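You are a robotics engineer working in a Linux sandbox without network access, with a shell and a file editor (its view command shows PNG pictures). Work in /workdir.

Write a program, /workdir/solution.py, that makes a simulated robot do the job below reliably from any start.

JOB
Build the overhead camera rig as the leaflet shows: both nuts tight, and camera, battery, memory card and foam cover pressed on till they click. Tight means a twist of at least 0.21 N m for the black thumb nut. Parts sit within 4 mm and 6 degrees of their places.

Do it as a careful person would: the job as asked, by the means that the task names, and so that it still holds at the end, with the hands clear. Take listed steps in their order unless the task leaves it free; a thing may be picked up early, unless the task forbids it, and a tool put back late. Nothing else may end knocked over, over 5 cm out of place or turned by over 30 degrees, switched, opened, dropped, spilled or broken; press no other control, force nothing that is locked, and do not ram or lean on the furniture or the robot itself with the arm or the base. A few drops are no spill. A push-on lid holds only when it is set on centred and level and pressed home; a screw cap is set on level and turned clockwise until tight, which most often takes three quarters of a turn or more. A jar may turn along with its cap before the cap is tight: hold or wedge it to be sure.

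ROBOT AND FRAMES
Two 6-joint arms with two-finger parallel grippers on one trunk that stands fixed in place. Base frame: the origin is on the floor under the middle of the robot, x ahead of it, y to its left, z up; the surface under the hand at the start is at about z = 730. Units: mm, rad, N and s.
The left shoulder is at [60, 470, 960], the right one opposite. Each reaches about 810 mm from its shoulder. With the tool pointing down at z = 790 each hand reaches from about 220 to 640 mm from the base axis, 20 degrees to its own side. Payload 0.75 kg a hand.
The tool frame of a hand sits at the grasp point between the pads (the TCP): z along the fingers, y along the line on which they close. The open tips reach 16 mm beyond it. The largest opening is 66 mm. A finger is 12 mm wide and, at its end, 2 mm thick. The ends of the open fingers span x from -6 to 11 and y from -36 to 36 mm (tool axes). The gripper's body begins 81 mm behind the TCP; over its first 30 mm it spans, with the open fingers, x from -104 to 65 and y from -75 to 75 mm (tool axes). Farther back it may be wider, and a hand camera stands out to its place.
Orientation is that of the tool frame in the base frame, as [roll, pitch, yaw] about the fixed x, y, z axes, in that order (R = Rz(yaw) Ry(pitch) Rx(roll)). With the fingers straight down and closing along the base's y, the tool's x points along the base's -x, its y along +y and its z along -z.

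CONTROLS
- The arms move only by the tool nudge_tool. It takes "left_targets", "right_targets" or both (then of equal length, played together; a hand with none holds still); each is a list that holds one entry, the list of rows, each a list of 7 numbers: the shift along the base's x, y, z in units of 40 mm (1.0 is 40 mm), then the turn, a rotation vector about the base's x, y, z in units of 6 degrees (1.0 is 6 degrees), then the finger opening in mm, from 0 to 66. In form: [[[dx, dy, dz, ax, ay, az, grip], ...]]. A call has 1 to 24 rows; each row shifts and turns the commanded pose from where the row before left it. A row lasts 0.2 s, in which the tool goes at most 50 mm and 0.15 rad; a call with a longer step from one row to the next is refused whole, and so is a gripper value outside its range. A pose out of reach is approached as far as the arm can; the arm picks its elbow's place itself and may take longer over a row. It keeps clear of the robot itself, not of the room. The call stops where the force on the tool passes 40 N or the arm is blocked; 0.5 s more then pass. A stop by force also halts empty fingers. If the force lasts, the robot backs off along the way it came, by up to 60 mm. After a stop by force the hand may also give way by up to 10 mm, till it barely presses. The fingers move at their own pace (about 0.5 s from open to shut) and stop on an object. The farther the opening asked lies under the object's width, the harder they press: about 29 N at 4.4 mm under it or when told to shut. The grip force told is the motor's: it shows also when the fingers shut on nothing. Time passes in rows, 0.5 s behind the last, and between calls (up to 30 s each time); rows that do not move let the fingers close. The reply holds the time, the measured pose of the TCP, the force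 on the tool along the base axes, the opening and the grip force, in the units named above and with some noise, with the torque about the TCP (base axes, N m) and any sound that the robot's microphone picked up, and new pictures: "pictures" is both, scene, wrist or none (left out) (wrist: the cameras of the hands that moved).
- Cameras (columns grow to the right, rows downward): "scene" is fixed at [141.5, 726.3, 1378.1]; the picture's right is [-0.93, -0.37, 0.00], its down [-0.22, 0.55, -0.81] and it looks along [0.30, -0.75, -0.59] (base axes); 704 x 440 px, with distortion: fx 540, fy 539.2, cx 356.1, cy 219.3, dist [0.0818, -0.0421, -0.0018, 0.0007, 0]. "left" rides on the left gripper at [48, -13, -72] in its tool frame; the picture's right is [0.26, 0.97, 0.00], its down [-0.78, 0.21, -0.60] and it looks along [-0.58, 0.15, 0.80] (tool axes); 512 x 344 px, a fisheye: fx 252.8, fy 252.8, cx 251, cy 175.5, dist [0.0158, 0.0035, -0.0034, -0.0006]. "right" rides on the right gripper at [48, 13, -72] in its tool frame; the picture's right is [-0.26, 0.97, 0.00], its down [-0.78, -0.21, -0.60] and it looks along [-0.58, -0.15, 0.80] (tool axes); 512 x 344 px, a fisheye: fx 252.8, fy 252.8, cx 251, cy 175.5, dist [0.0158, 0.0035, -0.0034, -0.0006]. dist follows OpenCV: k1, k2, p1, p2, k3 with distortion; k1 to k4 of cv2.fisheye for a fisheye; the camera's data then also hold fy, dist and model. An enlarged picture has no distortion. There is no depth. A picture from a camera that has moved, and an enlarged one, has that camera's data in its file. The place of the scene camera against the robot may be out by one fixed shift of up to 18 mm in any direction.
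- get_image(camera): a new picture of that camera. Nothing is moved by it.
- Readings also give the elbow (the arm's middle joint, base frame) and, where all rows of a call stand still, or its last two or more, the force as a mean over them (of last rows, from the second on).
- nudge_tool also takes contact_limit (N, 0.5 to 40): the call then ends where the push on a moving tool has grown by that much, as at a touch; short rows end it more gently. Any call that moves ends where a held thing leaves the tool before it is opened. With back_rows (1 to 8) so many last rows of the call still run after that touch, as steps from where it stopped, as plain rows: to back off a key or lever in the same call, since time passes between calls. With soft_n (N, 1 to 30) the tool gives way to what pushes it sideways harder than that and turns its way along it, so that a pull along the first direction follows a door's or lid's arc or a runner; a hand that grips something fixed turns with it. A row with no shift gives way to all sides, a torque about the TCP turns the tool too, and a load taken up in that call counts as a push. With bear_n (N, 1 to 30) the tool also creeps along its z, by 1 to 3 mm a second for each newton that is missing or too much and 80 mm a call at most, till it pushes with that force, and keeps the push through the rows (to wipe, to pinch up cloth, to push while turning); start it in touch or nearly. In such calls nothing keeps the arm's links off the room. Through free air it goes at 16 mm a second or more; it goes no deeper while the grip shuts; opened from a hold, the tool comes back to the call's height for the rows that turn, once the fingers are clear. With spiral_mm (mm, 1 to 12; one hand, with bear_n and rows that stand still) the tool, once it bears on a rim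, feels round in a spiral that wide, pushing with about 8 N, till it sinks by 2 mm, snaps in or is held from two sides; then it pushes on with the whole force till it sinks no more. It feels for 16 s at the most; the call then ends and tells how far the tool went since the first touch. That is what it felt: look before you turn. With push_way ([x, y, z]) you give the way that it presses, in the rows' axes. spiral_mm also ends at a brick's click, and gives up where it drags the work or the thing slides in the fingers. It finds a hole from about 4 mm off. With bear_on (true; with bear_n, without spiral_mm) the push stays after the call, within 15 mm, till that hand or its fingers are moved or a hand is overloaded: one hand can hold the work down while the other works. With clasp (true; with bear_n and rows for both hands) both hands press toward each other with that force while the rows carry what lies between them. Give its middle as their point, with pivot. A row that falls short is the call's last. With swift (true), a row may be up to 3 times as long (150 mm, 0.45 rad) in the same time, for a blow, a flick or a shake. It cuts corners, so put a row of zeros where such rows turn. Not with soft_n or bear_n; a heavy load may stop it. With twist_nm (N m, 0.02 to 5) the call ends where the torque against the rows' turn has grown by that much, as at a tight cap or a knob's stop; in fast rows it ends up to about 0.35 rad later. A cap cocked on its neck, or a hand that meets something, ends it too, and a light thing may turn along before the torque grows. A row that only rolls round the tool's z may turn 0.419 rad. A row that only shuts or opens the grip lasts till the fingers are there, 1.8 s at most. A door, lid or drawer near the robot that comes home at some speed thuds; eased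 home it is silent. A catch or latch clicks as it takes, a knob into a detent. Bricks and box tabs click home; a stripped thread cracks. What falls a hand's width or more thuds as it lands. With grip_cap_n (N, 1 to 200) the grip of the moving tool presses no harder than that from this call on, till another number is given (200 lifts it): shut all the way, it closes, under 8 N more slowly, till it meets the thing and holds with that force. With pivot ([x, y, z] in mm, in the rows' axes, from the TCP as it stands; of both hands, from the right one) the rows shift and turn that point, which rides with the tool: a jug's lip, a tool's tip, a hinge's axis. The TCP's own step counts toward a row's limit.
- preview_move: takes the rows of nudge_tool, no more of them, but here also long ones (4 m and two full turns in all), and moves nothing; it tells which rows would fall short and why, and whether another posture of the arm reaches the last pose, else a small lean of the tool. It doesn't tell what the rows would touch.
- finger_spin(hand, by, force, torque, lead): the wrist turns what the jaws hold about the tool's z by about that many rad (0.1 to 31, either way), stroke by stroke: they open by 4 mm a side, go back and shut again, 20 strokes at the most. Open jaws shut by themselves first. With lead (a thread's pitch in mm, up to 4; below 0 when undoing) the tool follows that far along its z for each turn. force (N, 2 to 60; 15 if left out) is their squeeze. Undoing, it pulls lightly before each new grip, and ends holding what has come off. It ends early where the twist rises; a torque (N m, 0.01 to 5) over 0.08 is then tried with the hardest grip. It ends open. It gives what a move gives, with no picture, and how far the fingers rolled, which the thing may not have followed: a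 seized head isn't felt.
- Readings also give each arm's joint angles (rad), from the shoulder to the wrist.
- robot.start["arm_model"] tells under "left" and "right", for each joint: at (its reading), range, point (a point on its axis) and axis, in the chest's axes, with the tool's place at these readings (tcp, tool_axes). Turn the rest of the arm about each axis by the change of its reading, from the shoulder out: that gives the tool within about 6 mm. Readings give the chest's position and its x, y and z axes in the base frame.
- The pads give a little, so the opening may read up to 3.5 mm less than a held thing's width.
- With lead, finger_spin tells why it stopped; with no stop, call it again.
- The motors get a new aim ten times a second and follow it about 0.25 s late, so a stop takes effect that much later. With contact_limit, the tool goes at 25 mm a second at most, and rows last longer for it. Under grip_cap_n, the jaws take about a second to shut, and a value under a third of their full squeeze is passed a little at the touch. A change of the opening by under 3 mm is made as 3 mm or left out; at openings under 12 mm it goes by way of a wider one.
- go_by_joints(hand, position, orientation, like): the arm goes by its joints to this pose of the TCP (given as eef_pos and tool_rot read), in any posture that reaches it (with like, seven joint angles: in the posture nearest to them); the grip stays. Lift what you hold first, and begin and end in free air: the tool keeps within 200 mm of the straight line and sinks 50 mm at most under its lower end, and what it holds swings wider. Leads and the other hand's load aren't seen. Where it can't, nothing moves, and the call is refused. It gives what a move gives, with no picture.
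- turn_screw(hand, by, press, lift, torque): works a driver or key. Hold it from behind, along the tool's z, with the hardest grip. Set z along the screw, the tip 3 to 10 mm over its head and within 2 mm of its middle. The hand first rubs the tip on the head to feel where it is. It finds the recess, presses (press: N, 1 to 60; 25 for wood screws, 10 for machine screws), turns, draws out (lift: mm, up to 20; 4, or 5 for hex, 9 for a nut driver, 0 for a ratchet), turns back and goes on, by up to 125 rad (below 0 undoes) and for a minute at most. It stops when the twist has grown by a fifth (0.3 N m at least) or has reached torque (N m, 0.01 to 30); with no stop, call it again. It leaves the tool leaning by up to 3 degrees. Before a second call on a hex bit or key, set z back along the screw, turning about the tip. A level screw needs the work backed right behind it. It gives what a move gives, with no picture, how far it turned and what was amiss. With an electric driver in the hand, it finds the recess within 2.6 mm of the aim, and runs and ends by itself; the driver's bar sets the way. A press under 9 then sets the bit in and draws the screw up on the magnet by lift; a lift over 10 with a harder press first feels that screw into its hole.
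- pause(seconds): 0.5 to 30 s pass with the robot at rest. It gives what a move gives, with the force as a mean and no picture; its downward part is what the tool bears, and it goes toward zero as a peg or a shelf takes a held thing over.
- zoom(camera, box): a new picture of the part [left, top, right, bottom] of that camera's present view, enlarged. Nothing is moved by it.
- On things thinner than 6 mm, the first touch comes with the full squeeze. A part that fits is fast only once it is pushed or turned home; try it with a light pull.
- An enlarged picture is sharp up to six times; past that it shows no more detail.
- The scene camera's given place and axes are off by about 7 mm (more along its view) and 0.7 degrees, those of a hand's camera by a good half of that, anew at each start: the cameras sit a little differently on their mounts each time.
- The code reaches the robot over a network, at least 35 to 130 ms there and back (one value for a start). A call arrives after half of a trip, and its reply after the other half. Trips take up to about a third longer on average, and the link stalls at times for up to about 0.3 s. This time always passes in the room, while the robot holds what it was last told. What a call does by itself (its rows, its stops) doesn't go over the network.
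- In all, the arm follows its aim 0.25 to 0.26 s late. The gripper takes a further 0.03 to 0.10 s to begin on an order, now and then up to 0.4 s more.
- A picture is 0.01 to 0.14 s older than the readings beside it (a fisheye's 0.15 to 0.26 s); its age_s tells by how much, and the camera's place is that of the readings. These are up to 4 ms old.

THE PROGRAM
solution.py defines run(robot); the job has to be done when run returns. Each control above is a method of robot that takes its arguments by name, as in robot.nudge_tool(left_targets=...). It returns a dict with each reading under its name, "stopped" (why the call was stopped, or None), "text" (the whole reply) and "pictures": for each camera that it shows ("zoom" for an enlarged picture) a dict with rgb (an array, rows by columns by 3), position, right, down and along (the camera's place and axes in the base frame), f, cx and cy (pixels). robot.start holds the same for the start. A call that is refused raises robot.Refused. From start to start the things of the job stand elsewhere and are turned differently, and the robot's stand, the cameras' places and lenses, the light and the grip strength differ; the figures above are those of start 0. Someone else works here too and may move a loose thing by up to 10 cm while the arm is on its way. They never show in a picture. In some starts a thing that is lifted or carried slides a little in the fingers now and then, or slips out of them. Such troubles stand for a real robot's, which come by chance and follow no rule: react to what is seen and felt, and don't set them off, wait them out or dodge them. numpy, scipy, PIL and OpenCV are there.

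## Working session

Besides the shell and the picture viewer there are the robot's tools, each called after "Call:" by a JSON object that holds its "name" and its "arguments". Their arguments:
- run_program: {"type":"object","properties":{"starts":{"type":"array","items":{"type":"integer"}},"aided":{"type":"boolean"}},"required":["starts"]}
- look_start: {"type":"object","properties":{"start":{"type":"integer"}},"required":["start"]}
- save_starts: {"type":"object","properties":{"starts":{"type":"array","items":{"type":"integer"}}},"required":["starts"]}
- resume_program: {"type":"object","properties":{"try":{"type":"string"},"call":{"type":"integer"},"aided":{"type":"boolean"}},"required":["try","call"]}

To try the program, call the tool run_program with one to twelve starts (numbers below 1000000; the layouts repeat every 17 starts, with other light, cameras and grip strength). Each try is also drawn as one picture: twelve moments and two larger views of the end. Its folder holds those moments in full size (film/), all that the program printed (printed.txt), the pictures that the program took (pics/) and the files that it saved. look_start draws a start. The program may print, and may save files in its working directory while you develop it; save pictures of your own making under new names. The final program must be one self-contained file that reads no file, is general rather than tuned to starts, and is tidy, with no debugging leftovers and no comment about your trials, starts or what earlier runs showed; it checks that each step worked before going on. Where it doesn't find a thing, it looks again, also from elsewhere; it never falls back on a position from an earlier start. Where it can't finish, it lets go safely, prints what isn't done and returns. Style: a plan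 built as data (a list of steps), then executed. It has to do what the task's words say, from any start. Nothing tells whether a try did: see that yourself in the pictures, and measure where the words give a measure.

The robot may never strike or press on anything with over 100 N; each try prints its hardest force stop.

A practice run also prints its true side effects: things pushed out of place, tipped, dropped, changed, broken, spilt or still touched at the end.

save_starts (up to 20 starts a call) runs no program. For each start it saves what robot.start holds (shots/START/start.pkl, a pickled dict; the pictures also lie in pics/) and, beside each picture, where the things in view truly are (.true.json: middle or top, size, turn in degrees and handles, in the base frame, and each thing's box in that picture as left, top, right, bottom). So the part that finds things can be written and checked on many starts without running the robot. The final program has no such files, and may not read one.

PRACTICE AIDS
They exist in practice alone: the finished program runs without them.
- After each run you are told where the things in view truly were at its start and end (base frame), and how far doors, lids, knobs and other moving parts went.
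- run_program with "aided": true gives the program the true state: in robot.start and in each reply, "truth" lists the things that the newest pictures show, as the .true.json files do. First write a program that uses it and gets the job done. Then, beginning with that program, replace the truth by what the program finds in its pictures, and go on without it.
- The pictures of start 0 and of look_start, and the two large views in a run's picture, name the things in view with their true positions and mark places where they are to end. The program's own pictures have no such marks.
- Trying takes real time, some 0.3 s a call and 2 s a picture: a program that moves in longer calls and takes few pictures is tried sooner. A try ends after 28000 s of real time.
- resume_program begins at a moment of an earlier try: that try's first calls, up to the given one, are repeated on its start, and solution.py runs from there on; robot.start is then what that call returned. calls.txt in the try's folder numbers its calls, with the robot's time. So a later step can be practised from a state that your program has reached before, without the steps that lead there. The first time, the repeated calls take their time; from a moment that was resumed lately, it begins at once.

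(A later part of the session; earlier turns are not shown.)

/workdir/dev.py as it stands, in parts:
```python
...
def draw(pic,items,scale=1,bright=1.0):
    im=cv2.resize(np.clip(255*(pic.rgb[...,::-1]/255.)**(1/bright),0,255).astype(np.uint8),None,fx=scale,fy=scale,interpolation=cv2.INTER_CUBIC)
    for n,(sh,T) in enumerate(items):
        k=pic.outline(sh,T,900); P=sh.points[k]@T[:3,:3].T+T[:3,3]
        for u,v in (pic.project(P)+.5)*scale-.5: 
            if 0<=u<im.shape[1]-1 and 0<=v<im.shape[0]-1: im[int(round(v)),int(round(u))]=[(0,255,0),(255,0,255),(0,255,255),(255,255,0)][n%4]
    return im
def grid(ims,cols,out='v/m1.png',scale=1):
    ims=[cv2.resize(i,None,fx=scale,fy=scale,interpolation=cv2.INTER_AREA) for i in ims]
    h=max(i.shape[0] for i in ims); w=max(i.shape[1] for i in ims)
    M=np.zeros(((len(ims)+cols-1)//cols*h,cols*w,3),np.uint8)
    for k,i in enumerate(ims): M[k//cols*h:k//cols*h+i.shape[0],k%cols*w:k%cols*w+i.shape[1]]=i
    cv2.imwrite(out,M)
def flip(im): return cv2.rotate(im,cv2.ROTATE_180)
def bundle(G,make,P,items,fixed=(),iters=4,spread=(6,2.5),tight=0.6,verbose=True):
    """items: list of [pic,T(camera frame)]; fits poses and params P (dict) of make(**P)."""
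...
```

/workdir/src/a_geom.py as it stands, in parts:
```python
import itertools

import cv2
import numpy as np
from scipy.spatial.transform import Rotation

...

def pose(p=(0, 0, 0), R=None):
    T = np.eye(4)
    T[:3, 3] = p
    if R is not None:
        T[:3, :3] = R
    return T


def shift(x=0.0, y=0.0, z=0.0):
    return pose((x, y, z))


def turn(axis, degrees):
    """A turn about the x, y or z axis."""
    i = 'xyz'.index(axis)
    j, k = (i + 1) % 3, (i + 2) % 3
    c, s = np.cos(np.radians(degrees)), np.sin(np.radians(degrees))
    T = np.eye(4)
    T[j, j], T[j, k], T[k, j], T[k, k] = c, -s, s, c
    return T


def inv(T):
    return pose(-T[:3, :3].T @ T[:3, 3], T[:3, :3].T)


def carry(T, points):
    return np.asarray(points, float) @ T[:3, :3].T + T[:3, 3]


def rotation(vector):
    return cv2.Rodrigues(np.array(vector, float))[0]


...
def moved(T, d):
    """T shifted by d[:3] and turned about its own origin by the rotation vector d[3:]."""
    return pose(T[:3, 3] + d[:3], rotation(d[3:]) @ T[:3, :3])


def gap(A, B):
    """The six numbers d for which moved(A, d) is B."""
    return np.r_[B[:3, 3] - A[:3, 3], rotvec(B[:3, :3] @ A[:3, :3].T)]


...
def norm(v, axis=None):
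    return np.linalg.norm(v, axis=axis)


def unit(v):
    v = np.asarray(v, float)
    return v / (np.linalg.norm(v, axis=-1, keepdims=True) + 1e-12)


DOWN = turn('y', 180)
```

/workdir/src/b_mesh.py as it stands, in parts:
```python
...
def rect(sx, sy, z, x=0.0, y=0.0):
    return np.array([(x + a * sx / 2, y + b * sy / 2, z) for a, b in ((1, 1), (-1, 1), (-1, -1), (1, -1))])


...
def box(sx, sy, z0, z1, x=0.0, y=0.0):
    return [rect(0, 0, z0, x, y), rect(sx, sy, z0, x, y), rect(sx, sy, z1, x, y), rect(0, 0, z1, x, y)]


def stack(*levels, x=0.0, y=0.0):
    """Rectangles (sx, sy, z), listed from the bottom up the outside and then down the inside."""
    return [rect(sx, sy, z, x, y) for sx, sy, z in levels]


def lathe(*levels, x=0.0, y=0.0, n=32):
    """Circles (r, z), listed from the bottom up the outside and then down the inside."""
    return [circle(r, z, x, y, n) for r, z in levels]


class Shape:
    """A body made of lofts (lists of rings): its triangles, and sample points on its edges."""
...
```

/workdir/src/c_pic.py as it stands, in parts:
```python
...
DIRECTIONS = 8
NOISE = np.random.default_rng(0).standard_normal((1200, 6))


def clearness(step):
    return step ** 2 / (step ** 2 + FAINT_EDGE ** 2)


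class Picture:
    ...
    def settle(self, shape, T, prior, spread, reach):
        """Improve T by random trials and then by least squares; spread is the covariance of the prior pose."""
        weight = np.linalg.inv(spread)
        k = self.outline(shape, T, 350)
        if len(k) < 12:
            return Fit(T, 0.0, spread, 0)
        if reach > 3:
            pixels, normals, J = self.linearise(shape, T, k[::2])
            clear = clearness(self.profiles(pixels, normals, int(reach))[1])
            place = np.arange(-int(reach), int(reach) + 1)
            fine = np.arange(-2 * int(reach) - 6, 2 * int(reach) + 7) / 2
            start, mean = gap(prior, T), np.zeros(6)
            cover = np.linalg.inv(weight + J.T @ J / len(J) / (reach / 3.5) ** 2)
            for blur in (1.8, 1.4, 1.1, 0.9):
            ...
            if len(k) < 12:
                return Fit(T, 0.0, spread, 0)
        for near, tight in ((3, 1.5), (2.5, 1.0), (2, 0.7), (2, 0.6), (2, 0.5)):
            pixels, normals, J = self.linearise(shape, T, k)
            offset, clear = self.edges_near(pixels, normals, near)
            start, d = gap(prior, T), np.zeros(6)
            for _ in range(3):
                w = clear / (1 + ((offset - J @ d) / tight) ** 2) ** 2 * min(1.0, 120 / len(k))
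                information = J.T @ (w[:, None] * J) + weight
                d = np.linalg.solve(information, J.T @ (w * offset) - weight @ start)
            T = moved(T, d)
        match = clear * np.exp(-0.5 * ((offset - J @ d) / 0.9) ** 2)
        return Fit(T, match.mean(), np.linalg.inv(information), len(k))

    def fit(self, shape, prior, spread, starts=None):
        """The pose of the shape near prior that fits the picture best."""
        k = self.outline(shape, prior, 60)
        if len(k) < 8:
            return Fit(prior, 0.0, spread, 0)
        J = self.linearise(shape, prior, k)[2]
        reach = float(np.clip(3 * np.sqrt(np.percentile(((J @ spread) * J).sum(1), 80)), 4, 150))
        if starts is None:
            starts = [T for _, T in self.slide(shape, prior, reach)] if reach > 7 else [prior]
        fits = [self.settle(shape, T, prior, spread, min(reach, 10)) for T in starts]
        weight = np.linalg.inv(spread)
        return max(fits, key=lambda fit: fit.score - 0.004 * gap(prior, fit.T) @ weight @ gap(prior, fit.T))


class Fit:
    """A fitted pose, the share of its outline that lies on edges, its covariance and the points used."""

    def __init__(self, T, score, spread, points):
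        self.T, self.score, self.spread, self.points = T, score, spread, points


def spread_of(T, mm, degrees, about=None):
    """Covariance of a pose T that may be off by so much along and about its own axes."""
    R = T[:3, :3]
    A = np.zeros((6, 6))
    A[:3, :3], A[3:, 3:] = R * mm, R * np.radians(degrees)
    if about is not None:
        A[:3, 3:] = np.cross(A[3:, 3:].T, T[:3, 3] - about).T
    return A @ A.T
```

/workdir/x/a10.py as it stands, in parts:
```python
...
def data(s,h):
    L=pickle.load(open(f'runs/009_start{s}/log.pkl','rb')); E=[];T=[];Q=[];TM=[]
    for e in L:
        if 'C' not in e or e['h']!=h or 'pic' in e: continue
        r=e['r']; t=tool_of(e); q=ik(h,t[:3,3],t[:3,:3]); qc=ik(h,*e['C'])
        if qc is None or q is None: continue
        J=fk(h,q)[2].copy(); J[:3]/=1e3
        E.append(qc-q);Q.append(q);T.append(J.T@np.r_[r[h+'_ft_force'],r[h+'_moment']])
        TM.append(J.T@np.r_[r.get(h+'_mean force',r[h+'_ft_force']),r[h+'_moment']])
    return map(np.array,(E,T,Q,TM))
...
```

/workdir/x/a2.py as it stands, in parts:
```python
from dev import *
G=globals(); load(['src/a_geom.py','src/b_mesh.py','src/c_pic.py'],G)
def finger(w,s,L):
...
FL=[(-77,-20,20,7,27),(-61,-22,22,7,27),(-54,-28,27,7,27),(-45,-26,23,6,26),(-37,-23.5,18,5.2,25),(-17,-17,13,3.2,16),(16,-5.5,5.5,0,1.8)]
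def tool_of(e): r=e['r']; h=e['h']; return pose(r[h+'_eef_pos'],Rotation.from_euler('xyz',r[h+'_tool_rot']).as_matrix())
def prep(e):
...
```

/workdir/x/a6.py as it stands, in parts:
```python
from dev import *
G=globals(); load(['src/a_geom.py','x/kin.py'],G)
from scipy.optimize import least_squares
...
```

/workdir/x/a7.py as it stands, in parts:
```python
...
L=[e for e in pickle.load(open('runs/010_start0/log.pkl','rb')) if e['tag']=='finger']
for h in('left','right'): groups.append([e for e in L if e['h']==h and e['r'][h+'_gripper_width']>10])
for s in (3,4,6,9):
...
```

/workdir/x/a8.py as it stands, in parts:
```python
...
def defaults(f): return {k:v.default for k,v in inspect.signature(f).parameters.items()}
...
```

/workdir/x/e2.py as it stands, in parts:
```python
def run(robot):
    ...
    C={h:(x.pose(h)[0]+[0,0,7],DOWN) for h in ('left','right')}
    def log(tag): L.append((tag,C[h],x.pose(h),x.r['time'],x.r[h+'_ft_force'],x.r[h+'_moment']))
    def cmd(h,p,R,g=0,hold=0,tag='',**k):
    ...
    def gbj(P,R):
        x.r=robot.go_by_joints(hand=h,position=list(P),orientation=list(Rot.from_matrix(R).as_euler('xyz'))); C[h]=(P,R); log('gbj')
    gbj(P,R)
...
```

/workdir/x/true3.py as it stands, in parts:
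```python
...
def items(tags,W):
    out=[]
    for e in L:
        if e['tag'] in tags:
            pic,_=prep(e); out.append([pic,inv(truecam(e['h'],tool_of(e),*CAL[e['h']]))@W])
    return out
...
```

View /workdir/v/m1.png

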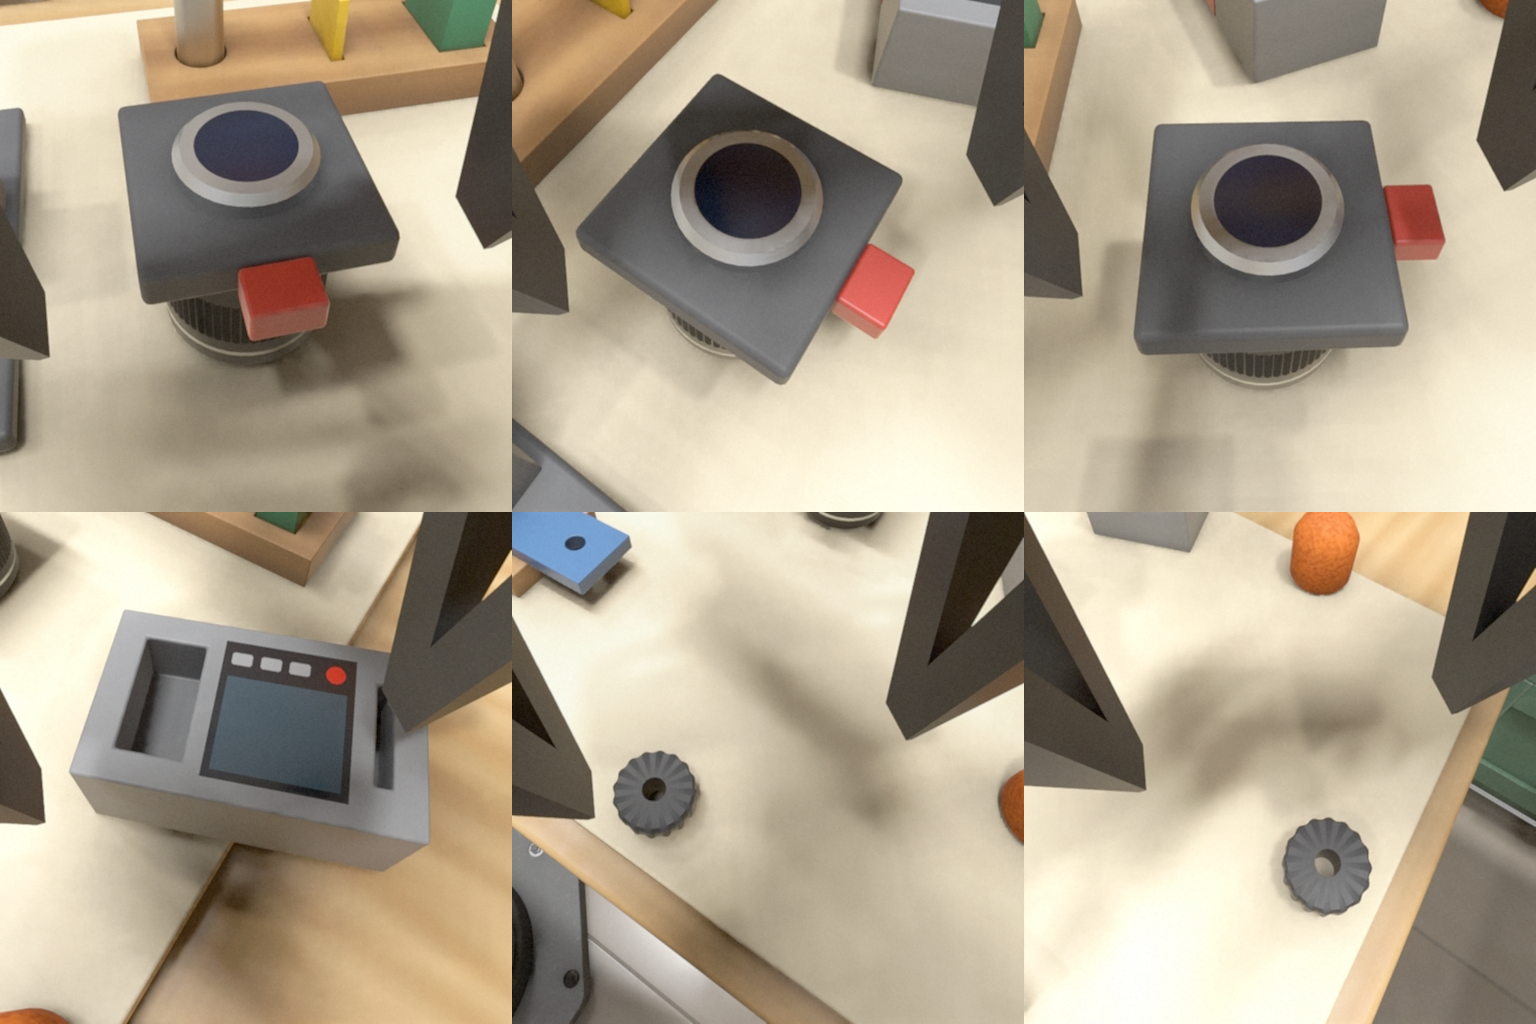

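```bash
cd /workdir && cat > x/a16.py <<'E'
from x.a8 import *
def bridge(X=36,Y=336,t=8,S=72,t2=8,R=23.5,ra=29.4,rw=4.3,rh=4,rx0=-20,rx1=34,rb=29.4,my=-95.4,mo=13.5,mi=10.4,mh=26,hy=150,hr=5,Sy=77):
    return Shape(box(S,Sy,0,t2),lathe((R,t2+.02),(R-.01,t2+.02)),*[box(X,Y/2-Sy/2,0,t,y=s*(Y+Sy)/4) for s in(1,-1)],
      *[box(rx1-rx0,rw,t2,t2+rh,x=(rx0+rx1)/2,y=s*(ra+rw/2)) for s in(1,-1)],box(rx1-rb,2*ra,t2,t2+rh,x=(rx1+rb)/2),
      lathe((mo,t),(mo,mh),(mi,mh),(mi,t),y=my),*[lathe((hr,t+.02),(hr-.01,t+.02),y=s*hy,n=16) for s in(1,-1)])
def lens(S=55.5,z0=44,z1=54,R=21,r0=17,zr=59,r1=14.5,top=62,tw=16,tl=12,tz0=45,tz1=53,g=12):
    return Shape(box(S,S,z0,z1),lathe((0,0),(R,0),(R,z0)),lathe((r0,z1),(r0,zr),(r1,top),(0,top)),lathe((g,top+.02),(g-.01,top+.02)),box(tl,tw,tz0,tz1,x=-S/2-tl/2))
def camera(X=56,Y=96,H=42,cy=36,cx=0,cw=5.4,cl=32,by=-28.3,bx=0,bw=19.8,bl=37.85,sy=6,sx=0,sw=40,sl=44.4):
    return Shape(box(X,Y,0,H),*[stack((l,w,H+.02),(l-.02,w-.02,H+.02),x=x,y=y) for l,w,x,y in((cl,cw,cx,cy),(bl,bw,bx,by),(sl,sw,sx,sy))])
def tray(X=56,Y=141,H=20,mr=9,mt=80,mc=3.5,mq=7,cw=4,cl=30,ct=44,bw=18,bl=36,bt=50,my=50,by=-50):
    return Shape(box(X,Y,0,H),lathe((mr,H),(mr,mt-mc),(mq,mt),(0,mt),y=my),box(cl,cw,H,ct),box(bl,bw,H,bt,y=by))
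def diff(X=70,Y=80,H=22,w=48,t=4,top=68,c=4,d=25,ct=1.2):
    return Shape(box(X,Y,0,H),*[stack((w,t,H),(w,t,top-c),(w-2*c,ct,top),(0,0,top),y=k*d) for k in(1,-1)])
def nut(R=14.6,c=2,rt=13,h=4.3,H=16): return Shape(lathe((h,0),(rt,0),(R,c),(R,H-c),(rt,H),(h,H),(h,0)))
def foam(R=17,z1=28,r2=13,z2=35,r3=6,H=38,r0=15): return Shape(lathe((0,0),(r0,0),(R,3),(R,z1),(r2,z2),(r3,H),(0,H)))
jobs.update(bridge=(bridge,)+jobs['bridge'][1:3]+(('Y',),),lens=(lens,['lens'],shift(482,-305,742),('top',)),camera=(camera,)+jobs['camera'][1:3]+(('Y',),),tray=(tray,)+jobs['tray'][1:],diff=(diff,)+jobs['diff'][1:],
  nut=(nut,['foam'],shift(296,-320,742),('H',)),foam=(foam,['foam'],shift(371,-446,742),('H',)))
ims=[]
for n in sys.argv[1:]:
    f,tags,W,fx=jobs[n]; I=items(tags,W)
    print(n,end=' '); P=bundle(A.G,f,defaults(f),I,fixed=fx,iters=12,spread=(2,.5)); S=f(**P)
    I0=items(tags,W); print('   moved',np.median([gap(np.eye(4),inv(a[1])@b[1]) for a,b in zip(I0,I)],0)*[1,1,1,57.3,57.3,57.3])
    ims+=[flip(draw(i[0],[(S,i[1])],1,1.5)) for i in (I[::4] if n=='bridge' else I[1:])[:2 if n in('lens','diff') else 1]]
grid(ims,3)
E
./py x/a16.py bridge lens camera tray diff nut
```

```text
bridge X=35.72, t=7.85, S=71.78, t2=7.86, R=23.63, ra=29.53, rw=4.03, rh=3.51, rx0=-19.18, rx1=34.48, rb=29.44, my=-95.10, mo=13.49, mi=10.43, mh=26.02, hy=150.06, hr=4.95, Sy=79.10 | scores [0.75 0.83 0.78 0.82 0.77 0.93 0.84 0.85 0.8  0.78 0.85 0.8  0.8 ]
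   moved [ 0.05  0.57 -0.63 -0.23 -0.37 -0.03]
lens S=53.50, z0=47.96, z1=54.55, R=19.37, r0=16.22, zr=59.91, r1=14.49, tw=15.23, tl=11.48, tz0=47.19, tz1=54.40, g=11.44 | scores [0.83 0.72 0.77 0.78 0.74 0.75]
   moved [ 3.8   1.32  5.72 -0.13 -0.27 -0.08]
camera X=55.61, H=42.42, cy=36.00, cx=0.11, cw=5.53, cl=31.77, by=-28.30, bx=0.22, bw=19.75, bl=37.86, sy=7.18, sx=0.01, sw=40.30, sl=44.36 | scores [0.88 0.84 0.88 0.89 0.89 0.82]
   moved [ 0.63 -0.01 -0.57 -0.06 -0.18  0.34]
tray X=55.89, Y=143.68, H=17.60, mr=8.97, mt=79.65, mc=3.54, mq=7.03, cw=3.68, cl=29.87, ct=42.87, bw=17.80, bl=35.86, bt=49.17, by=-50.05 | scores [0.8  0.84 0.82 0.82 0.8 ]
   moved [-0.63 -0.18  0.82 -0.09 -0.06 -0.06]
diff X=71.03, Y=81.98, H=22.63, w=48.30, t=3.98, top=69.94, c=4.14, ct=1.11 | scores [0.61 0.67 0.55 0.6  0.53]
   moved [ 0.61  0.72 -4.41 -1.12 -0.18  0.07]
nut R=13.39, c=3.60, rt=12.43, h=3.84 | scores [0.58 0.67 0.7 ]
   moved [-0.51  0.96 14.96  1.48 -0.17 -0.  ]
```

View /workdir/v/m1.png

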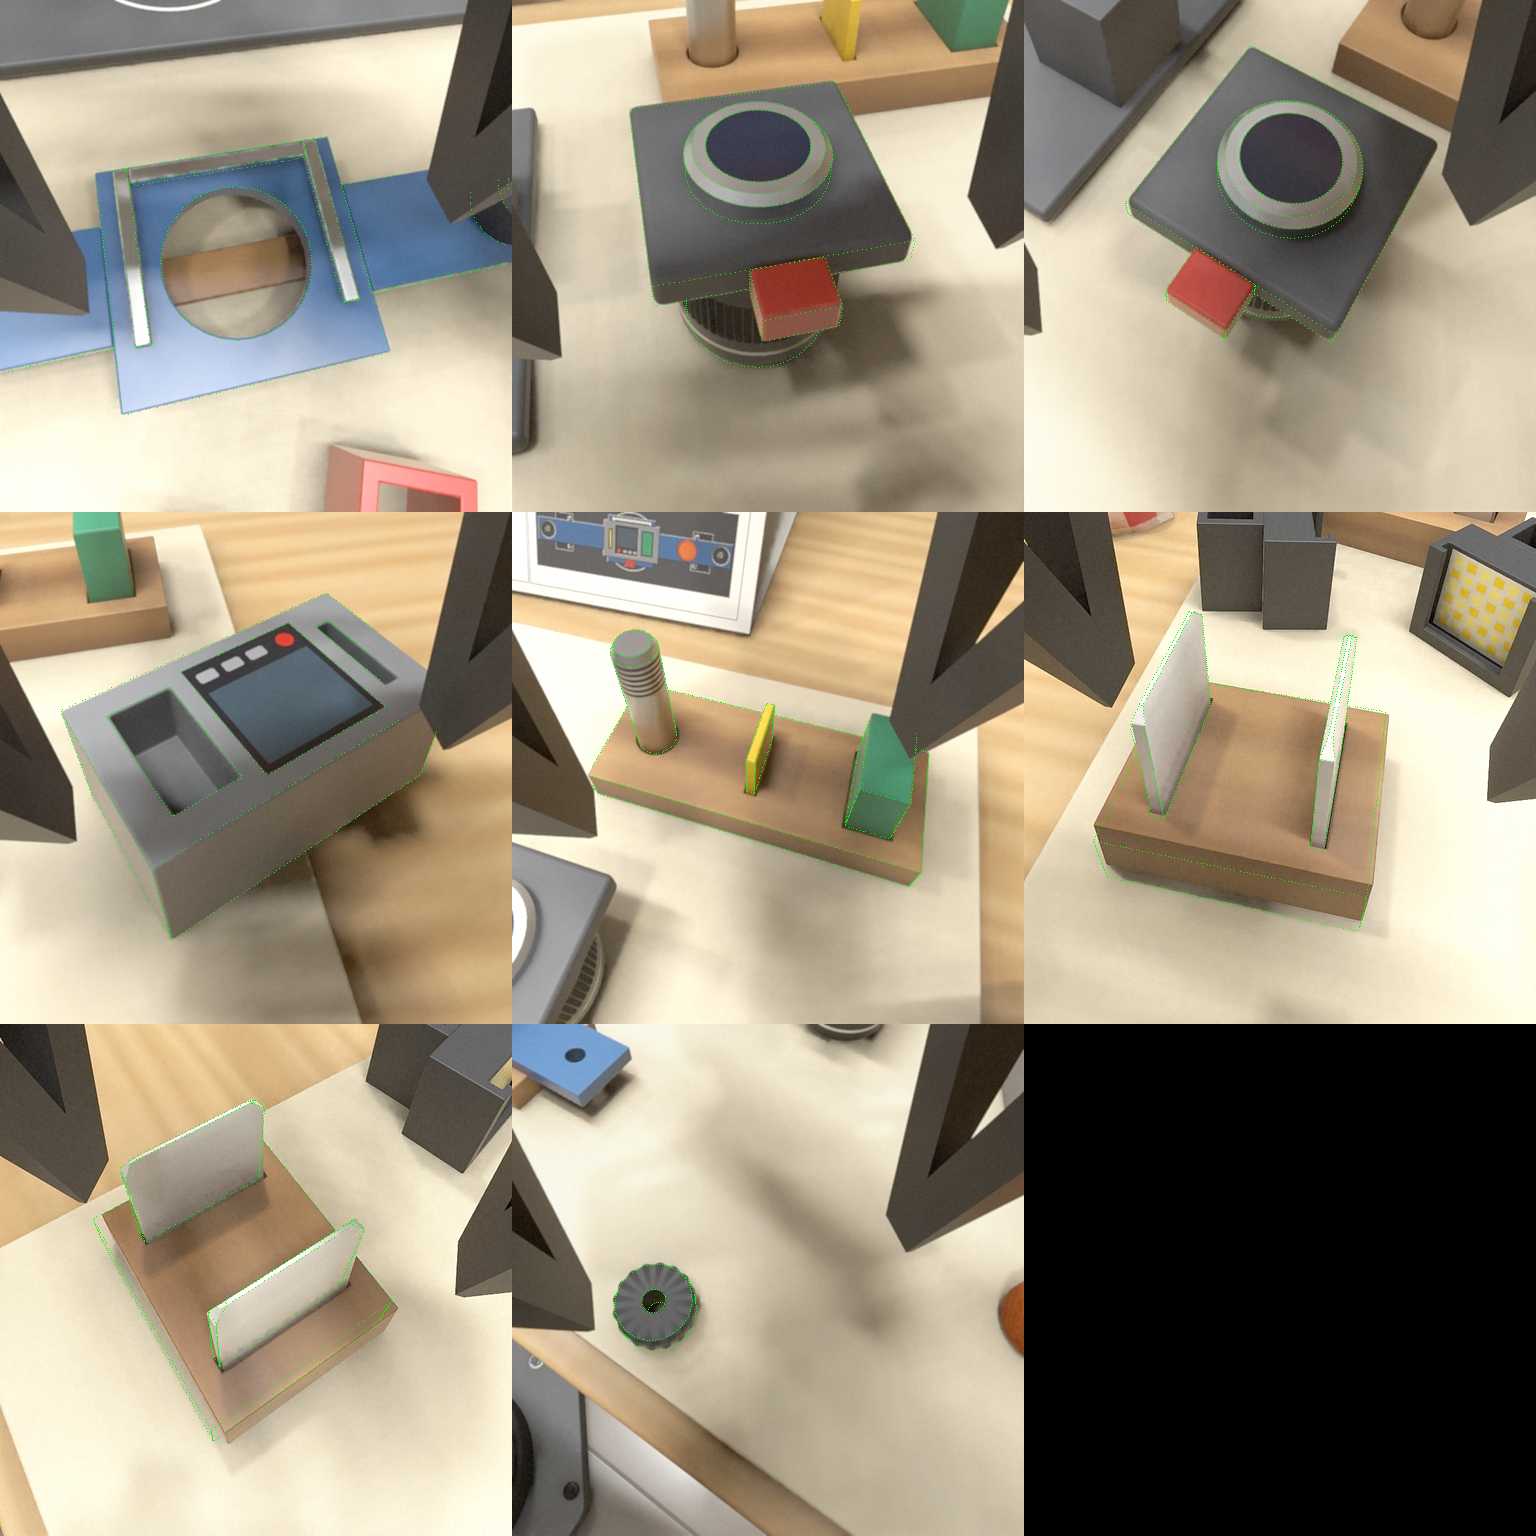

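```bash
cd /workdir && ./py - <<'E'
s=open('src/a_geom.py').read()
a=s.index('def pose('); b=s.index('def rotation(')
s=s[:a]+'''def pose(p=(0, 0, 0), R=None):
    p = np.asarray(p, float)
    T = np.tile(np.eye(4), p.shape[:-1] + (1, 1))
    T[..., :3, 3] = p
    if R is not None:
        T[..., :3, :3] = R
    return T


def shift(x=0.0, y=0.0, z=0.0):
    return pose(np.stack(np.broadcast_arrays(x, y, z), -1))


def turn(axis, degrees):
    """A turn about the x, y or z axis, or an array of such turns."""
    i = 'xyz'.index(axis)
    j, k = (i + 1) % 3, (i + 2) % 3
    c, s = np.cos(np.radians(degrees)), np.sin(np.radians(degrees))
    T = np.zeros(np.shape(degrees) + (4, 4))
    T[..., i, i] = T[..., 3, 3] = 1
    T[..., j, j], T[..., j, k], T[..., k, j], T[..., k, k] = c, -s, s, c
    return T


def inv(T):
    return np.linalg.inv(T)


def carry(T, points):
    return np.asarray(points, float) @ T[:3, :3].T + T[:3, 3]


'''+s[b:]
s=s.replace("DOWN = turn('y', 180)","SAME = np.eye(4)\nDOWN = turn('y', 180)")
s=s.replace("import itertools\n","import itertools\nfrom collections import namedtuple\n").replace("from scipy.spatial.transform","from scipy.sparse.csgraph import dijkstra\nfrom scipy.spatial.transform")
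open('src/a_geom.py','w').write(s)

s=open('src/b_mesh.py').read()
s+='''

# ---------------------------------------------------------------- blocks (convex bodies of 8 corners)

BLOCK_FACES = np.array([(0, 2, 1), (0, 3, 2), (4, 5, 6), (4, 6, 7)]
                       + [t for i, j in ((0, 1), (1, 2), (2, 3), (3, 0)) for t in ((i, j, j + 4), (i, j + 4, i + 4))])
BLOCK_EDGES = np.array([(1, -1, -1, 1, 1, -1, -1, 1), (1, 1, -1, -1, 1, 1, -1, -1), (-1, -1, -1, -1, 1, 1, 1, 1)], np.float32)
NO_BLOCKS = np.zeros((0, 8, 3))
FAR = 30.0


def block(sx, sy, z0, z1, x=0.0, y=0.0):
    return np.r_[rect(sx, sy, z0, x, y), rect(sx, sy, z1, x, y)]


def span(x0, x1, y0, y1, z0, z1):
    return block(x1 - x0, y1 - y0, z0, z1, (x0 + x1) / 2, (y0 + y1) / 2)


def spread_blocks(poses, blocks):
    """The blocks (b, 8, 3) at each of the poses (n, 4, 4), as (n, b, 8, 3)."""
    return blocks @ poses[:, None, :3, :3].swapaxes(-1, -2) + poses[:, None, None, :3, 3]


def clearance(moving, fixed):
    """For each set of moving blocks a lower bound, FAR at most, of its distance from the fixed ones."""
    moving, fixed = moving.astype(np.float32), fixed.astype(np.float32)
    result = np.full(len(moving), FAR, np.float32)
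    if not len(moving) or not len(fixed):
        return result
    low, high, bottom, top = moving.min(2), moving.max(2), fixed.min(1), fixed.max(1)
    apart = np.full(low.shape[:2] + (len(fixed),), -np.inf, np.float32)
    for c in range(3):
        apart = np.maximum(apart, np.maximum(low[:, :, None, c] - top[:, c], bottom[:, c] - high[:, :, None, c]))
    pairs = np.argwhere(apart < FAR)
    for first in range(0, len(pairs), 8000):
        i, j, k = pairs[first:first + 8000].T
        a, b = moving[i, j], fixed[k]
        edges = np.concatenate([BLOCK_EDGES @ a, BLOCK_EDGES @ b], 1)
        one, other = np.triu_indices(6, 1)
        axes = np.cross(edges[:, one], edges[:, other])
        axes /= np.sqrt((axes ** 2).sum(2, keepdims=True)) + 1e-3
        along = np.ascontiguousarray((np.concatenate([a, b], 1) @ axes.swapaxes(1, 2)).swapaxes(0, 1))
        pa, pb = along[:8], along[8:]
        parted = np.maximum(pa.min(0) - pb.max(0), pb.min(0) - pa.max(0)).max(1)
        np.minimum.at(result, i, np.maximum(parted, apart[i, j, k]))
    return result
'''
open('src/b_mesh.py','w').write(s)

s=open('src/c_pic.py').read()
s=s.replace("return Fit(T, 0.0, spread, 0)","return Fit(T)").replace("return Fit(prior, 0.0, spread, 0)","return Fit(prior)")
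s=s.replace('''                information = J.T @ (w[:, None] * J) + weight
                d = np.linalg.solve(information, J.T @ (w * offset) - weight @ start)
            T = moved(T, d)
        match = clear * np.exp(-0.5 * ((offset - J @ d) / 0.9) ** 2)
        return Fit(T, match.mean(), np.linalg.inv(information), len(k))''','''                information = J.T @ (w[:, None] * J)
                d = np.linalg.solve(information + weight, J.T @ (w * offset) - weight @ start)
            T = moved(T, d)
        match = clear * np.exp(-0.5 * ((offset - J @ d) / 0.9) ** 2)
        return Fit(T, match.mean(), carry(T, shape.points[k]), information, J.T @ (w * (offset - J @ d)))''')
a=s.index('class Fit:'); b=s.index('def spread_of')
s=s[:a]+s[b:]
s=s.replace('''def clearness(step)''','''# A fitted pose, the share of its outline that lies on edges, the points of that outline, and what
# the picture alone says of the pose: the information matrix and the gradient of its likelihood.
Fit = namedtuple('Fit', 'T score points information pull', defaults=(0.0, (), None, None))


def clearness(step)''').replace("(1200, 6))\n\n\n# A fitted","(1200, 6))\n\n# A fitted")
s=s.replace("return max(fits, key=lambda fit: fit.score - 0.004 * gap(prior, fit.T) @ weight @ gap(prior, fit.T))","return max(fits, key=lambda fit: fit.score - 0.004 * gap(prior, fit.T) @ weight @ gap(prior, fit.T), default=Fit(prior))")
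open('src/c_pic.py','w').write(s)
E
cat > src/d_parts.py <<'E'


# ---------------------------------------------------------------- the kit
# Each part has its origin in the middle of its underside and stands as it does in the finished rig.

TILTS = np.arange(-180, 180, 7.5)
Grip = namedtuple('Grip', 'point across width cost', defaults=(0.0,))


class Kind:
    """A part's outline, the blocks that bound it, its colour, how it may be gripped, and how many
    turns about its upright axis leave it alike."""

    def __init__(self, shape, blocks, colour, grips=(), turns=1):
        self.shape, self.blocks, self.colour = shape, np.array(blocks), colour
        self.alike = turn('z', np.arange(turns) * 360 / turns)
        self.round = turns > 4
        grasps = [(shift(*grip.point) @ turn('z', grip.across - 90 + flip) @ turn('y', -tilt) @ DOWN, grip.width, grip.cost)
                  for grip in grips for flip in ((0, 180) if turns == 1 else (0,)) for tilt in TILTS]
        self.grasps, self.widths, self.costs = (np.array([g[i] for g in grasps]) for i in range(3))


def mark(sx, sy, z, x=0.0, y=0.0):
    """The outline of a flat rectangle on a level face."""
    return stack((sx, sy, z + 0.02), (sx - 0.02, sy - 0.02, z + 0.02), x=x, y=y)


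def ring(r, z, y=0.0, n=32):
    """The outline of a flat circle on a level face."""
    return lathe((r, z + 0.02), (r - 0.01, z + 0.02), y=y, n=n)


SIDES = (1, -1)
POST_Y = 150

BOARD = Kind(Shape(box(385, 780, -12, 0), spacing=5), [block(385, 780, -12, 0)], 'cream')

FOOT = Kind(
    Shape(box(122.7, 343.2, 0, 10),
          *[stack((36, 36, 10), (36, 36, 55), (21, 21, 55), (21, 21, 10), y=s * POST_Y) for s in SIDES],
          lathe((45.75, 10.01), (42.75, 10.01), n=48), box(30, 3, 10, 10.01), box(3, 30, 10, 10.01), spacing=1.5),
    [block(124, 344, 0, 10)] + [block(36, 36, 10, 55, y=s * POST_Y) for s in SIDES], 'dark',
    [Grip((0, POST_Y, 42), across, 36) for across in (0, 90, 180, 270)], turns=2)

POST = Kind(
    Shape(stack((0, 0, 0), (14, 14, 0), (20, 20, 3), (20, 20, 182), (14, 14, 185), (0, 0, 185)),
          lathe((4, 185), (4, 203), (1.2, 214), (0, 214), n=16)),
    [block(20, 20, 0, 185), block(8, 8, 185, 214)], 'grey',
    [Grip((0, 0, z), 90, 20, abs(z - 120) / 100) for z in (60, 90, 120, 145, 170)], turns=4)

SLEEVE = Kind(
    Shape(stack((30, 30, 0), (30, 30, 36), (21.4, 21.4, 36), (21.4, 21.4, 0), (30, 30, 0))),
    [block(30, 30, 0, 36)], 'red',
    [Grip((0, 0, z), 90, 30, cost) for z, cost in ((20, 0), (25, 0.2))], turns=4)

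PANEL = Kind(
    Shape(stack((30, 30, 0), (30, 30, 50), (21.35, 21.35, 50), (21.35, 21.35, 0), (30, 30, 0)),
          box(22.85, 58, 0, 50, x=26.4), *[box(8.9, 3.75, 0, 50, x=42.3, y=s * 27.1) for s in SIDES],
          *[box(4.05, 4, 0, 50, x=44.7, y=s * 23.25) for s in SIDES]),
    [block(30, 30, 0, 50), block(23, 58, 0, 50, x=26.4)] + [block(9, 7.5, 0, 50, x=42.3, y=s * 25.2) for s in SIDES], 'dark',
    [Grip((26, 0, z), 90, 58, 0.6) for z in (30, 38)] + [Grip((-3, 0, z), 90, 30, 0.3) for z in (30, 38)])

DIFFUSER = Kind(
    Shape(stack((0, 0, 0), (1.2, 40, 0), (4, 48, 4), (4, 48, 60), (1.2, 40, 64), (0, 0, 64))),
    [block(4, 48, 0, 64)], 'white',
    [Grip((0, y, z), 0, 4, abs(y) / 30) for y in (-14, 0, 14) for z in (30, 45, 58)], turns=2)

MIC_Y = -95
BRIDGE = Kind(
    Shape(box(71.8, 79.1, 0, 7.9), ring(23.6, 7.9), *[box(35.75, 128.4, 0, 7.9, y=s * 103.8) for s in SIDES],
          *[box(53.7, 4, 7.9, 11.5, x=7.65, y=s * 31.5) for s in SIDES], box(5, 59, 7.9, 11.5, x=32),
          lathe((13.5, 7.9), (13.5, 26), (10.4, 26), (10.4, 7.9), y=MIC_Y),
          *[ring(4.95, 7.9, s * POST_Y, 16) for s in SIDES]),
    [block(36, 336, 0, 8), block(72, 79, 0, 11), block(25, 25, 8, 26, y=MIC_Y)], 'blue',
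    [Grip((0, y, 4), 0, 36, abs(y) / 50) for y in (-56, 56)])

NUT = Kind(
    Shape(lathe((4.2, 0), (13.3, 0), (14.6, 2.5), (14.6, 13.5), (13.3, 16), (4.2, 16), (4.2, 0))),
    [block(27, 27, 0, 16)], 'dark',
    [Grip((0, 0, z), 90, 30, cost) for z, cost in ((14, 0), (17, 0.2), (20, 0.5))], turns=24)

LENS = Kind(
    Shape(box(55.4, 55.4, 46.6, 54), lathe((0, 0), (20, 0), (20, 46.6)), box(12, 15.8, 46.6, 54, x=-33.7),
          lathe((16.8, 54), (16.8, 59.8), (15, 62), (0, 62)), ring(11.85, 62)),
    [block(37, 37, 0, 46), block(56, 56, 46, 54), block(31, 31, 54, 62), block(12, 16, 46, 54, x=-34)], 'dark',
    [Grip((0, 0, z), 90, 56, cost) for z, cost in ((53, 0), (57, 0.2))])

CARD_Y, BATTERY_Y = 36, -28.2
CAMERA = Kind(
    Shape(box(55.7, 96, 0, 42), mark(31.8, 5.5, 42, y=CARD_Y), mark(37.85, 19.75, 42, y=BATTERY_Y),
          mark(44.4, 40.3, 42, y=7.2)),
    [block(56, 96, 0, 42)], 'grey',
    [Grip((0, y, z), 0, 56, abs(y) / 30 + (z - 24) / 30) for y in (-16, 0, 16) for z in (24, 32)])

CARD = Kind(
    Shape(box(29.9, 3.8, 0, 38)), [block(30, 4, 0, 38)], 'yellow',
    [Grip((0, 0, z), 90, 4, cost) for z, cost in ((30, 0), (34, 0.2), (38, 0.5))], turns=2)

BATTERY = Kind(
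    Shape(box(35.9, 17.9, 0, 42)), [block(36, 18, 0, 42)], 'green',
    [Grip((0, 0, z), 90, 18, cost) for z, cost in ((32, 0), (37, 0.2), (41, 0.5))], turns=2)

MIC = Kind(
    Shape(lathe((0, 0), (7, 0), (9, 3), (9, 72.5), (7, 76), (0, 76))), [block(17, 17, 0, 76)], 'grey',
    [Grip((0, 0, z), 90, 18) for z in (48, 60)], turns=24)

FOAM = Kind(
    Shape(lathe((0, 0), (15, 0), (17, 3), (17, 28), (13, 35), (6, 38), (0, 38))), [block(31, 31, 0, 38)], 'orange',
    [Grip((0, 0, z), 90, 34, cost) for z, cost in ((20, 0), (25, 0.2))], turns=24)

POST_RACK = Kind(Shape(box(50, 130, 0, 30)), [block(50, 130, 0, 30)], 'brown', turns=2)
DIFFUSER_RACK = Kind(Shape(box(76, 82, 0, 18)), [block(76, 82, 0, 18)], 'brown', turns=2)
TRAY = Kind(Shape(box(56, 144, 0, 18)), [block(56, 144, 0, 18)], 'brown')
E
cat > src/e_belief.py <<'E'


# ---------------------------------------------------------------- what is believed: one Kalman filter

class Belief:
    """The joint covariance of all frames; each frame keeps its own estimate."""

    def __init__(self):
        self.frames, self.P = [], np.zeros((0, 0))

    def add(self, frame, size):
        self.frames.append(frame)
        self.P = np.pad(self.P, (0, size))
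        return slice(len(self.P) - size, len(self.P))

    def forget(self, slot):
        self.P[slot], self.P[:, slot] = 0, 0

    def jacobian(self, frame, point):
        """How a point that rides on the frame shifts and turns with each estimated number."""
        J = np.zeros((6, len(self.P)))
        while frame is not None:
            J[:, frame.slot] = frame.effect(point)
            frame = frame.parent
        return J

    def relative(self, thing, viewer, point=None):
        """The same for the thing as seen from the viewer, in the viewer's axes."""
        point = thing.T[:3, 3] if point is None else point
        J = self.jacobian(thing, point) - self.jacobian(viewer, point)
        return (viewer.T[:3, :3].T @ J.reshape(2, 3, -1)).reshape(6, -1)

    def spread(self, thing, viewer, point=None):
        H = self.relative(thing, viewer, point)
        return H @ self.P @ H.T + np.diag([1e-4] * 3 + [1e-8] * 3)

    def update(self, thing, viewer, seen, information, pull, blur):
        """Take in that the thing's pose was seen so; blur is the covariance of what the fit cannot know."""
        H = self.relative(thing, viewer)
        surprise = gap(inv(viewer.T) @ thing.T, seen)
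        PH = self.P @ H.T
        gain = PH @ np.linalg.inv(np.eye(6) + information @ (H @ PH + blur))
        step = gain @ (information @ surprise + pull)
        self.P -= gain @ information @ PH.T
        self.P = (self.P + self.P.T) / 2
        for frame in self.frames:
            frame.correct(step[frame.slot])


class Frame:
    """A frame whose pose in its parent is estimated."""

    def __init__(self, belief, parent=None, local=SAME):
        self.belief, self.parent, self.local = belief, parent, local
        self.slot = belief.add(self, 6)

    @property
    def T(self):
        return self.local if self.parent is None else self.parent.T @ self.local

    def effect(self, point):
        T = self.T
        J = np.zeros((6, 6))
        J[:3, :3] = J[3:, 3:] = T[:3, :3]
        J[:3, 3:] = np.cross(T[:3, :3].T, point - T[:3, 3]).T
        return J

    def correct(self, step):
        self.local = self.local @ moved(SAME, step)

    def doubt(self, mm, degrees, axes=None, about=None):
        """The frame may have moved by so much along and about the given axes (its own if left out)."""
        T = self.T
        axes = T if axes is None else axes
        own = pose(R=T[:3, :3].T @ axes[:3, :3])
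        about = None if about is None else carry(inv(T), about)
        self.belief.P[self.slot, self.slot] += spread_of(own, np.array(mm), np.array(degrees), about)

    def put(self, parent, T, mm, degrees, axes=None, about=None):
        """The frame now rides on the parent and lies at T, give or take so much."""
        self.parent, self.local = parent, T if parent is None else inv(parent.T) @ T
        self.belief.forget(self.slot)
        self.doubt(mm, degrees, axes, about)

    def rides_on(self, frame):
        return self is frame or (isinstance(self.parent, Frame) and self.parent.rides_on(frame)) or self.parent is frame


class Thing(Frame):
    """A part or a rack. known tells whether it has been found, built whether it is in its place in the rig."""

    def __init__(self, belief, name, kind):
        super().__init__(belief)
        self.name, self.kind = name, kind
        self.known = self.built = False

    @property
    def blocks(self):
        return carry(self.T, self.kind.blocks)

    @property
    def centre(self):
        return carry(self.T, self.kind.shape.centre)
E
cat > src/f_hand.py <<'E'


# ---------------------------------------------------------------- the arms

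UPPER_ARM, FOREARM, TOOL = np.array([59.55, 0, 300.0]), 300.0, 199.7
STRAIGHT = np.arctan2(UPPER_ARM[0], UPPER_ARM[2])
LOWEST = np.array([-3.0, -1.7, STRAIGHT + 0.12, -2.98, -1.7, -2.98])
HIGHEST = np.array([3.0, 1.15, 2.95, 2.98, 1.95, 2.98])
PLAY = np.array([3.0, 13.3, 7.0, 2.5, 3.0, 3.0]) / 1000
SLACK = np.array([0.8, 1.2, 1.2, 2.0, 2.0, 2.0]) / 1000
WIDEST = 66.0

# Sections of a finger (z, x from, x to, inner and outer y beyond half the opening) and the gripper's body.
FINGER = ((-77, -20, 20, 7, 27), (-54, -28, 27, 7, 27), (-32, -19.5, 18.5, 4.5, 24.5), (-8, -10.5, 13.5, 2.2, 13.2),
          (16, -2, 9.5, -0.1, 1.9))
GRIPPER = [span(-22, 22, -79, 79, -106, -75), span(-38, 34, -60, 60, -108, -92), span(-40, 20, -35, 35, -142, -104),
           span(-108, -38, -30, 30, -145, -97), span(-34, 34, -34, 34, -230, -140)]
UPPER_BLOCKS = np.array([span(-45, 95, -55, 55, 0, 345)])
FORE_BLOCKS = np.array([span(-42, 42, -45, 45, -30, 310)])


def finger_rings(sections, opening, side):
    rings = np.array([[(x1, opening / 2 + outer, z), (x0, opening / 2 + outer, z), (x0, opening / 2 + inner, z),
                       (x1, opening / 2 + inner, z)] for z, x0, x1, inner, outer in sections])
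    return rings if side > 0 else (rings * (1, -1, 1))[:, ::-1]


def finger_blocks(opening, thicker=0.0):
    sections = np.array(FINGER) + thicker * np.array([0, -1, 1, -0.5, 1])
    sections[-1, 0] += thicker
    return np.array([np.r_[a, b] for side in SIDES
                     for rings in [finger_rings(sections, opening, side)] for a, b in zip(rings, rings[1:])])


def finger_shape(opening):
    """The outline of the fingers' ends."""
    sections = ((-25, -15.9, 16.27, 4.2, 20.4), (16, -1.34, 8.69, -0.1, 1.62))
    return Shape(*[list(rings) + [np.tile(rings[-1].mean(0), (4, 1))]
                   for rings in (finger_rings(sections, opening, side) for side in SIDES)], spacing=0.5)


def joint_frames(shoulder, q):
    """The frames of the six joints and of the tool, for one set of angles or for many."""
    a = np.moveaxis(np.degrees(q), -1, 0)
    steps = (pose(shoulder) @ turn('z', a[0]), turn('y', a[1]), pose(UPPER_ARM) @ turn('y', a[2]),
             shift(z=FOREARM) @ turn('z', a[3]), turn('y', a[4]), turn('z', a[5]), shift(z=TOOL))
    return list(itertools.accumulate(steps, np.matmul))


def joint_effect(frames, point):
    """How a point that rides on the tool shifts and turns with each joint."""
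    axes = np.array([T[:3, i] for T, i in zip(frames, (2, 1, 1, 2, 1, 2))])
    return np.r_[np.cross(axes, point - np.array([T[:3, 3] for T in frames[:6]])).T, axes.T]


def wrapped(angles):
    return (angles + np.pi) % (2 * np.pi) - np.pi


def solve(shoulder, T):
    """Joint angles for tool poses, with the wrist bent either way: shape (..., 2, 6). Out of reach, the arm is straight."""
    wrist = T[..., :3, 3] - TOOL * T[..., :3, 2] - shoulder
    upper = norm(UPPER_ARM)
    bend = np.arccos(np.clip(((wrist ** 2).sum(-1) - upper ** 2 - FOREARM ** 2) / (2 * upper * FOREARM), -1, 1))
    waist = np.arctan2(wrist[..., 1], wrist[..., 0])
    lift = (np.arctan2(np.hypot(wrist[..., 0], wrist[..., 1]), wrist[..., 2])
            - np.arctan2(FOREARM * np.sin(bend), upper + FOREARM * np.cos(bend)))
    M = turn('y', -np.degrees(lift + bend)) @ turn('z', -np.degrees(waist)) @ T
    q = np.stack([waist, lift - STRAIGHT, bend + STRAIGHT, np.arctan2(M[..., 1, 2], M[..., 0, 2]),
                  np.arccos(np.clip(M[..., 2, 2], -1, 1)), np.arctan2(M[..., 2, 1], -M[..., 2, 0])], -1)
    return np.stack([q, wrapped(q * (1, 1, 1, 1, -1, 1) + (0, 0, 0, np.pi, 0, np.pi))], -2)


def nearest(both, q):
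    """Of the two solutions the one nearer to q, continued past the half turn if that is nearer."""
    both = q + wrapped(both - q)
    second = np.abs(both[..., 1, :] - q).sum(-1) < np.abs(both[..., 0, :] - q).sum(-1)
    return np.where(second[..., None], both[..., 1, :], both[..., 0, :])


class Hand:
    """An arm. Joint angles are those that the motors read; the true ones differ by estimated offsets."""

    parent = None

    def __init__(self, belief, side, start):
        self.belief, self.side, self.sign = belief, side, 1 if side == 'left' else -1
        self.shoulder = np.array([60.0, 470 * self.sign, 960])
        self.slot = belief.add(self, 15)
        self.errors = np.zeros(15)
        belief.P[self.slot, self.slot] = np.diag(np.r_[[0.035] * 6, SLACK, [2.5] * 3] ** 2)
        self.q = None
        self.read(start)
        self.aim, self.grip = self.pose_read, WIDEST
        self.way, self.bias = np.zeros(6), np.zeros(6)
        self.holds, self.held_width = None, 0.0
        view = start['pictures'][side]
        self.optics = view['f'], np.array([view['cx'], view['cy']]), np.array(view['dist'])
        self.view_size = np.array(view['rgb'].shape[1::-1])
        axes = Rotation.from_matrix(np.array([view['right'], view['down'], view['along']]).T).as_matrix()
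        self.camera = Frame(belief, self, inv(self.pose_read) @ pose(view['position'], axes))
        self.camera.doubt(3.5, 0.4)
        self.body = np.array(GRIPPER + [block(25, 30, -97, -71, 53, -13 * self.sign)])

    def read(self, reply):
        self.pose_read = pose(reply[self.side + '_eef_pos'],
                              Rotation.from_euler('xyz', reply[self.side + '_tool_rot']).as_matrix())
        self.opening = reply[self.side + '_gripper_width']
        self.force = np.array(reply.get(self.side + '_mean force', reply[self.side + '_ft_force']))
        self.moment = np.array(reply[self.side + '_moment'])
        told = np.delete(reply[self.side + '_joint angles'], 2) * np.array([-self.sign, 1, 1, -self.sign, 1, -self.sign])
        q = nearest(solve(self.shoulder, self.pose_read), told)
        q = q if np.abs(q - told).max() < 0.01 else told
        if self.q is not None:
            self.loosen(np.exp(-np.abs(q - self.q).max() / 0.7))
        self.q = q

    def loosen(self, keep):
        """The part of the offsets that goes with the posture fades as the arm moves."""
        slack, P = np.arange(6, 12) + self.slot.start, self.belief.P
        self.errors[6:12] *= keep
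        P[slack] *= keep
        P[:, slack] *= keep
        P[slack, slack] += (1 - keep ** 2) * SLACK ** 2

    def correct(self, step):
        self.errors = self.errors + step

    def frames(self, q):
        return joint_frames(self.shoulder + self.errors[12:], q + self.errors[:6] + self.errors[6:12])

    def angles(self, T):
        """Both sets of joint readings for true tool poses."""
        return solve(self.shoulder + self.errors[12:], T) - self.errors[:6] - self.errors[6:12]

    @property
    def T(self):
        return self.frames(self.q)[-1]

    def effect(self, point):
        J = joint_effect(self.frames(self.q), point)
        return np.c_[J, J, np.eye(6, 3)]

    def blocks_at(self, qs, opening, load=NO_BLOCKS):
        """The arm's blocks, and those of a load given in the tool's frame, at many joint readings."""
        frames = self.frames(np.reshape(qs, (-1, 6)))
        tool = np.concatenate([finger_blocks(opening), self.body, load])
        return np.concatenate([spread_blocks(frames[6], tool), spread_blocks(frames[1], UPPER_BLOCKS),
                               spread_blocks(frames[2], FORE_BLOCKS)], 1)

    @property
    def load(self):
        return NO_BLOCKS if self.holds is None else carry(self.holds.local, self.holds.kind.blocks)

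    @property
    def blocks(self):
        return self.blocks_at(self.q, self.opening)[0]

    def pixels(self, points):
        """Where points of the camera's frame show in its fisheye picture."""
        f, middle, k = self.optics
        angle = np.arctan2(norm(points[..., :2], -1), points[..., 2])[..., None]
        return middle + f * angle * np.polyval(np.r_[k[::-1], 1], angle ** 2) * unit(points[..., :2])

    def sag(self, q):
        """How far the command has to lie from a joint's reading to bear the arm's weight."""
        frames = joint_frames(self.shoulder, q)
        return joint_effect(frames, frames[-1][:3, 3])[2] * np.array([0, 36, 28, 20, 20, 0]) / 1e6 + self.bias

    def command(self, q, way):
        """The pose to command so that the joints, each coming the given way, stop at q."""
        aim = q + self.sag(q) + PLAY * way
        aim[2] = max(aim[2], STRAIGHT + 0.06)
        return joint_frames(self.shoulder, aim)[-1]

    def learn(self, before):
        """Correct the model of the lag by what the joints that have just moved show."""
        lag = nearest(solve(self.shoulder, self.aim), self.q) - self.q
        miss = np.clip(lag - self.sag(self.q) - PLAY * self.way, -0.03, 0.03)
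        self.bias = np.clip(self.bias + 0.7 * miss * (self.way != 0), -0.06, 0.06)
E
```

```text
(no output)
```

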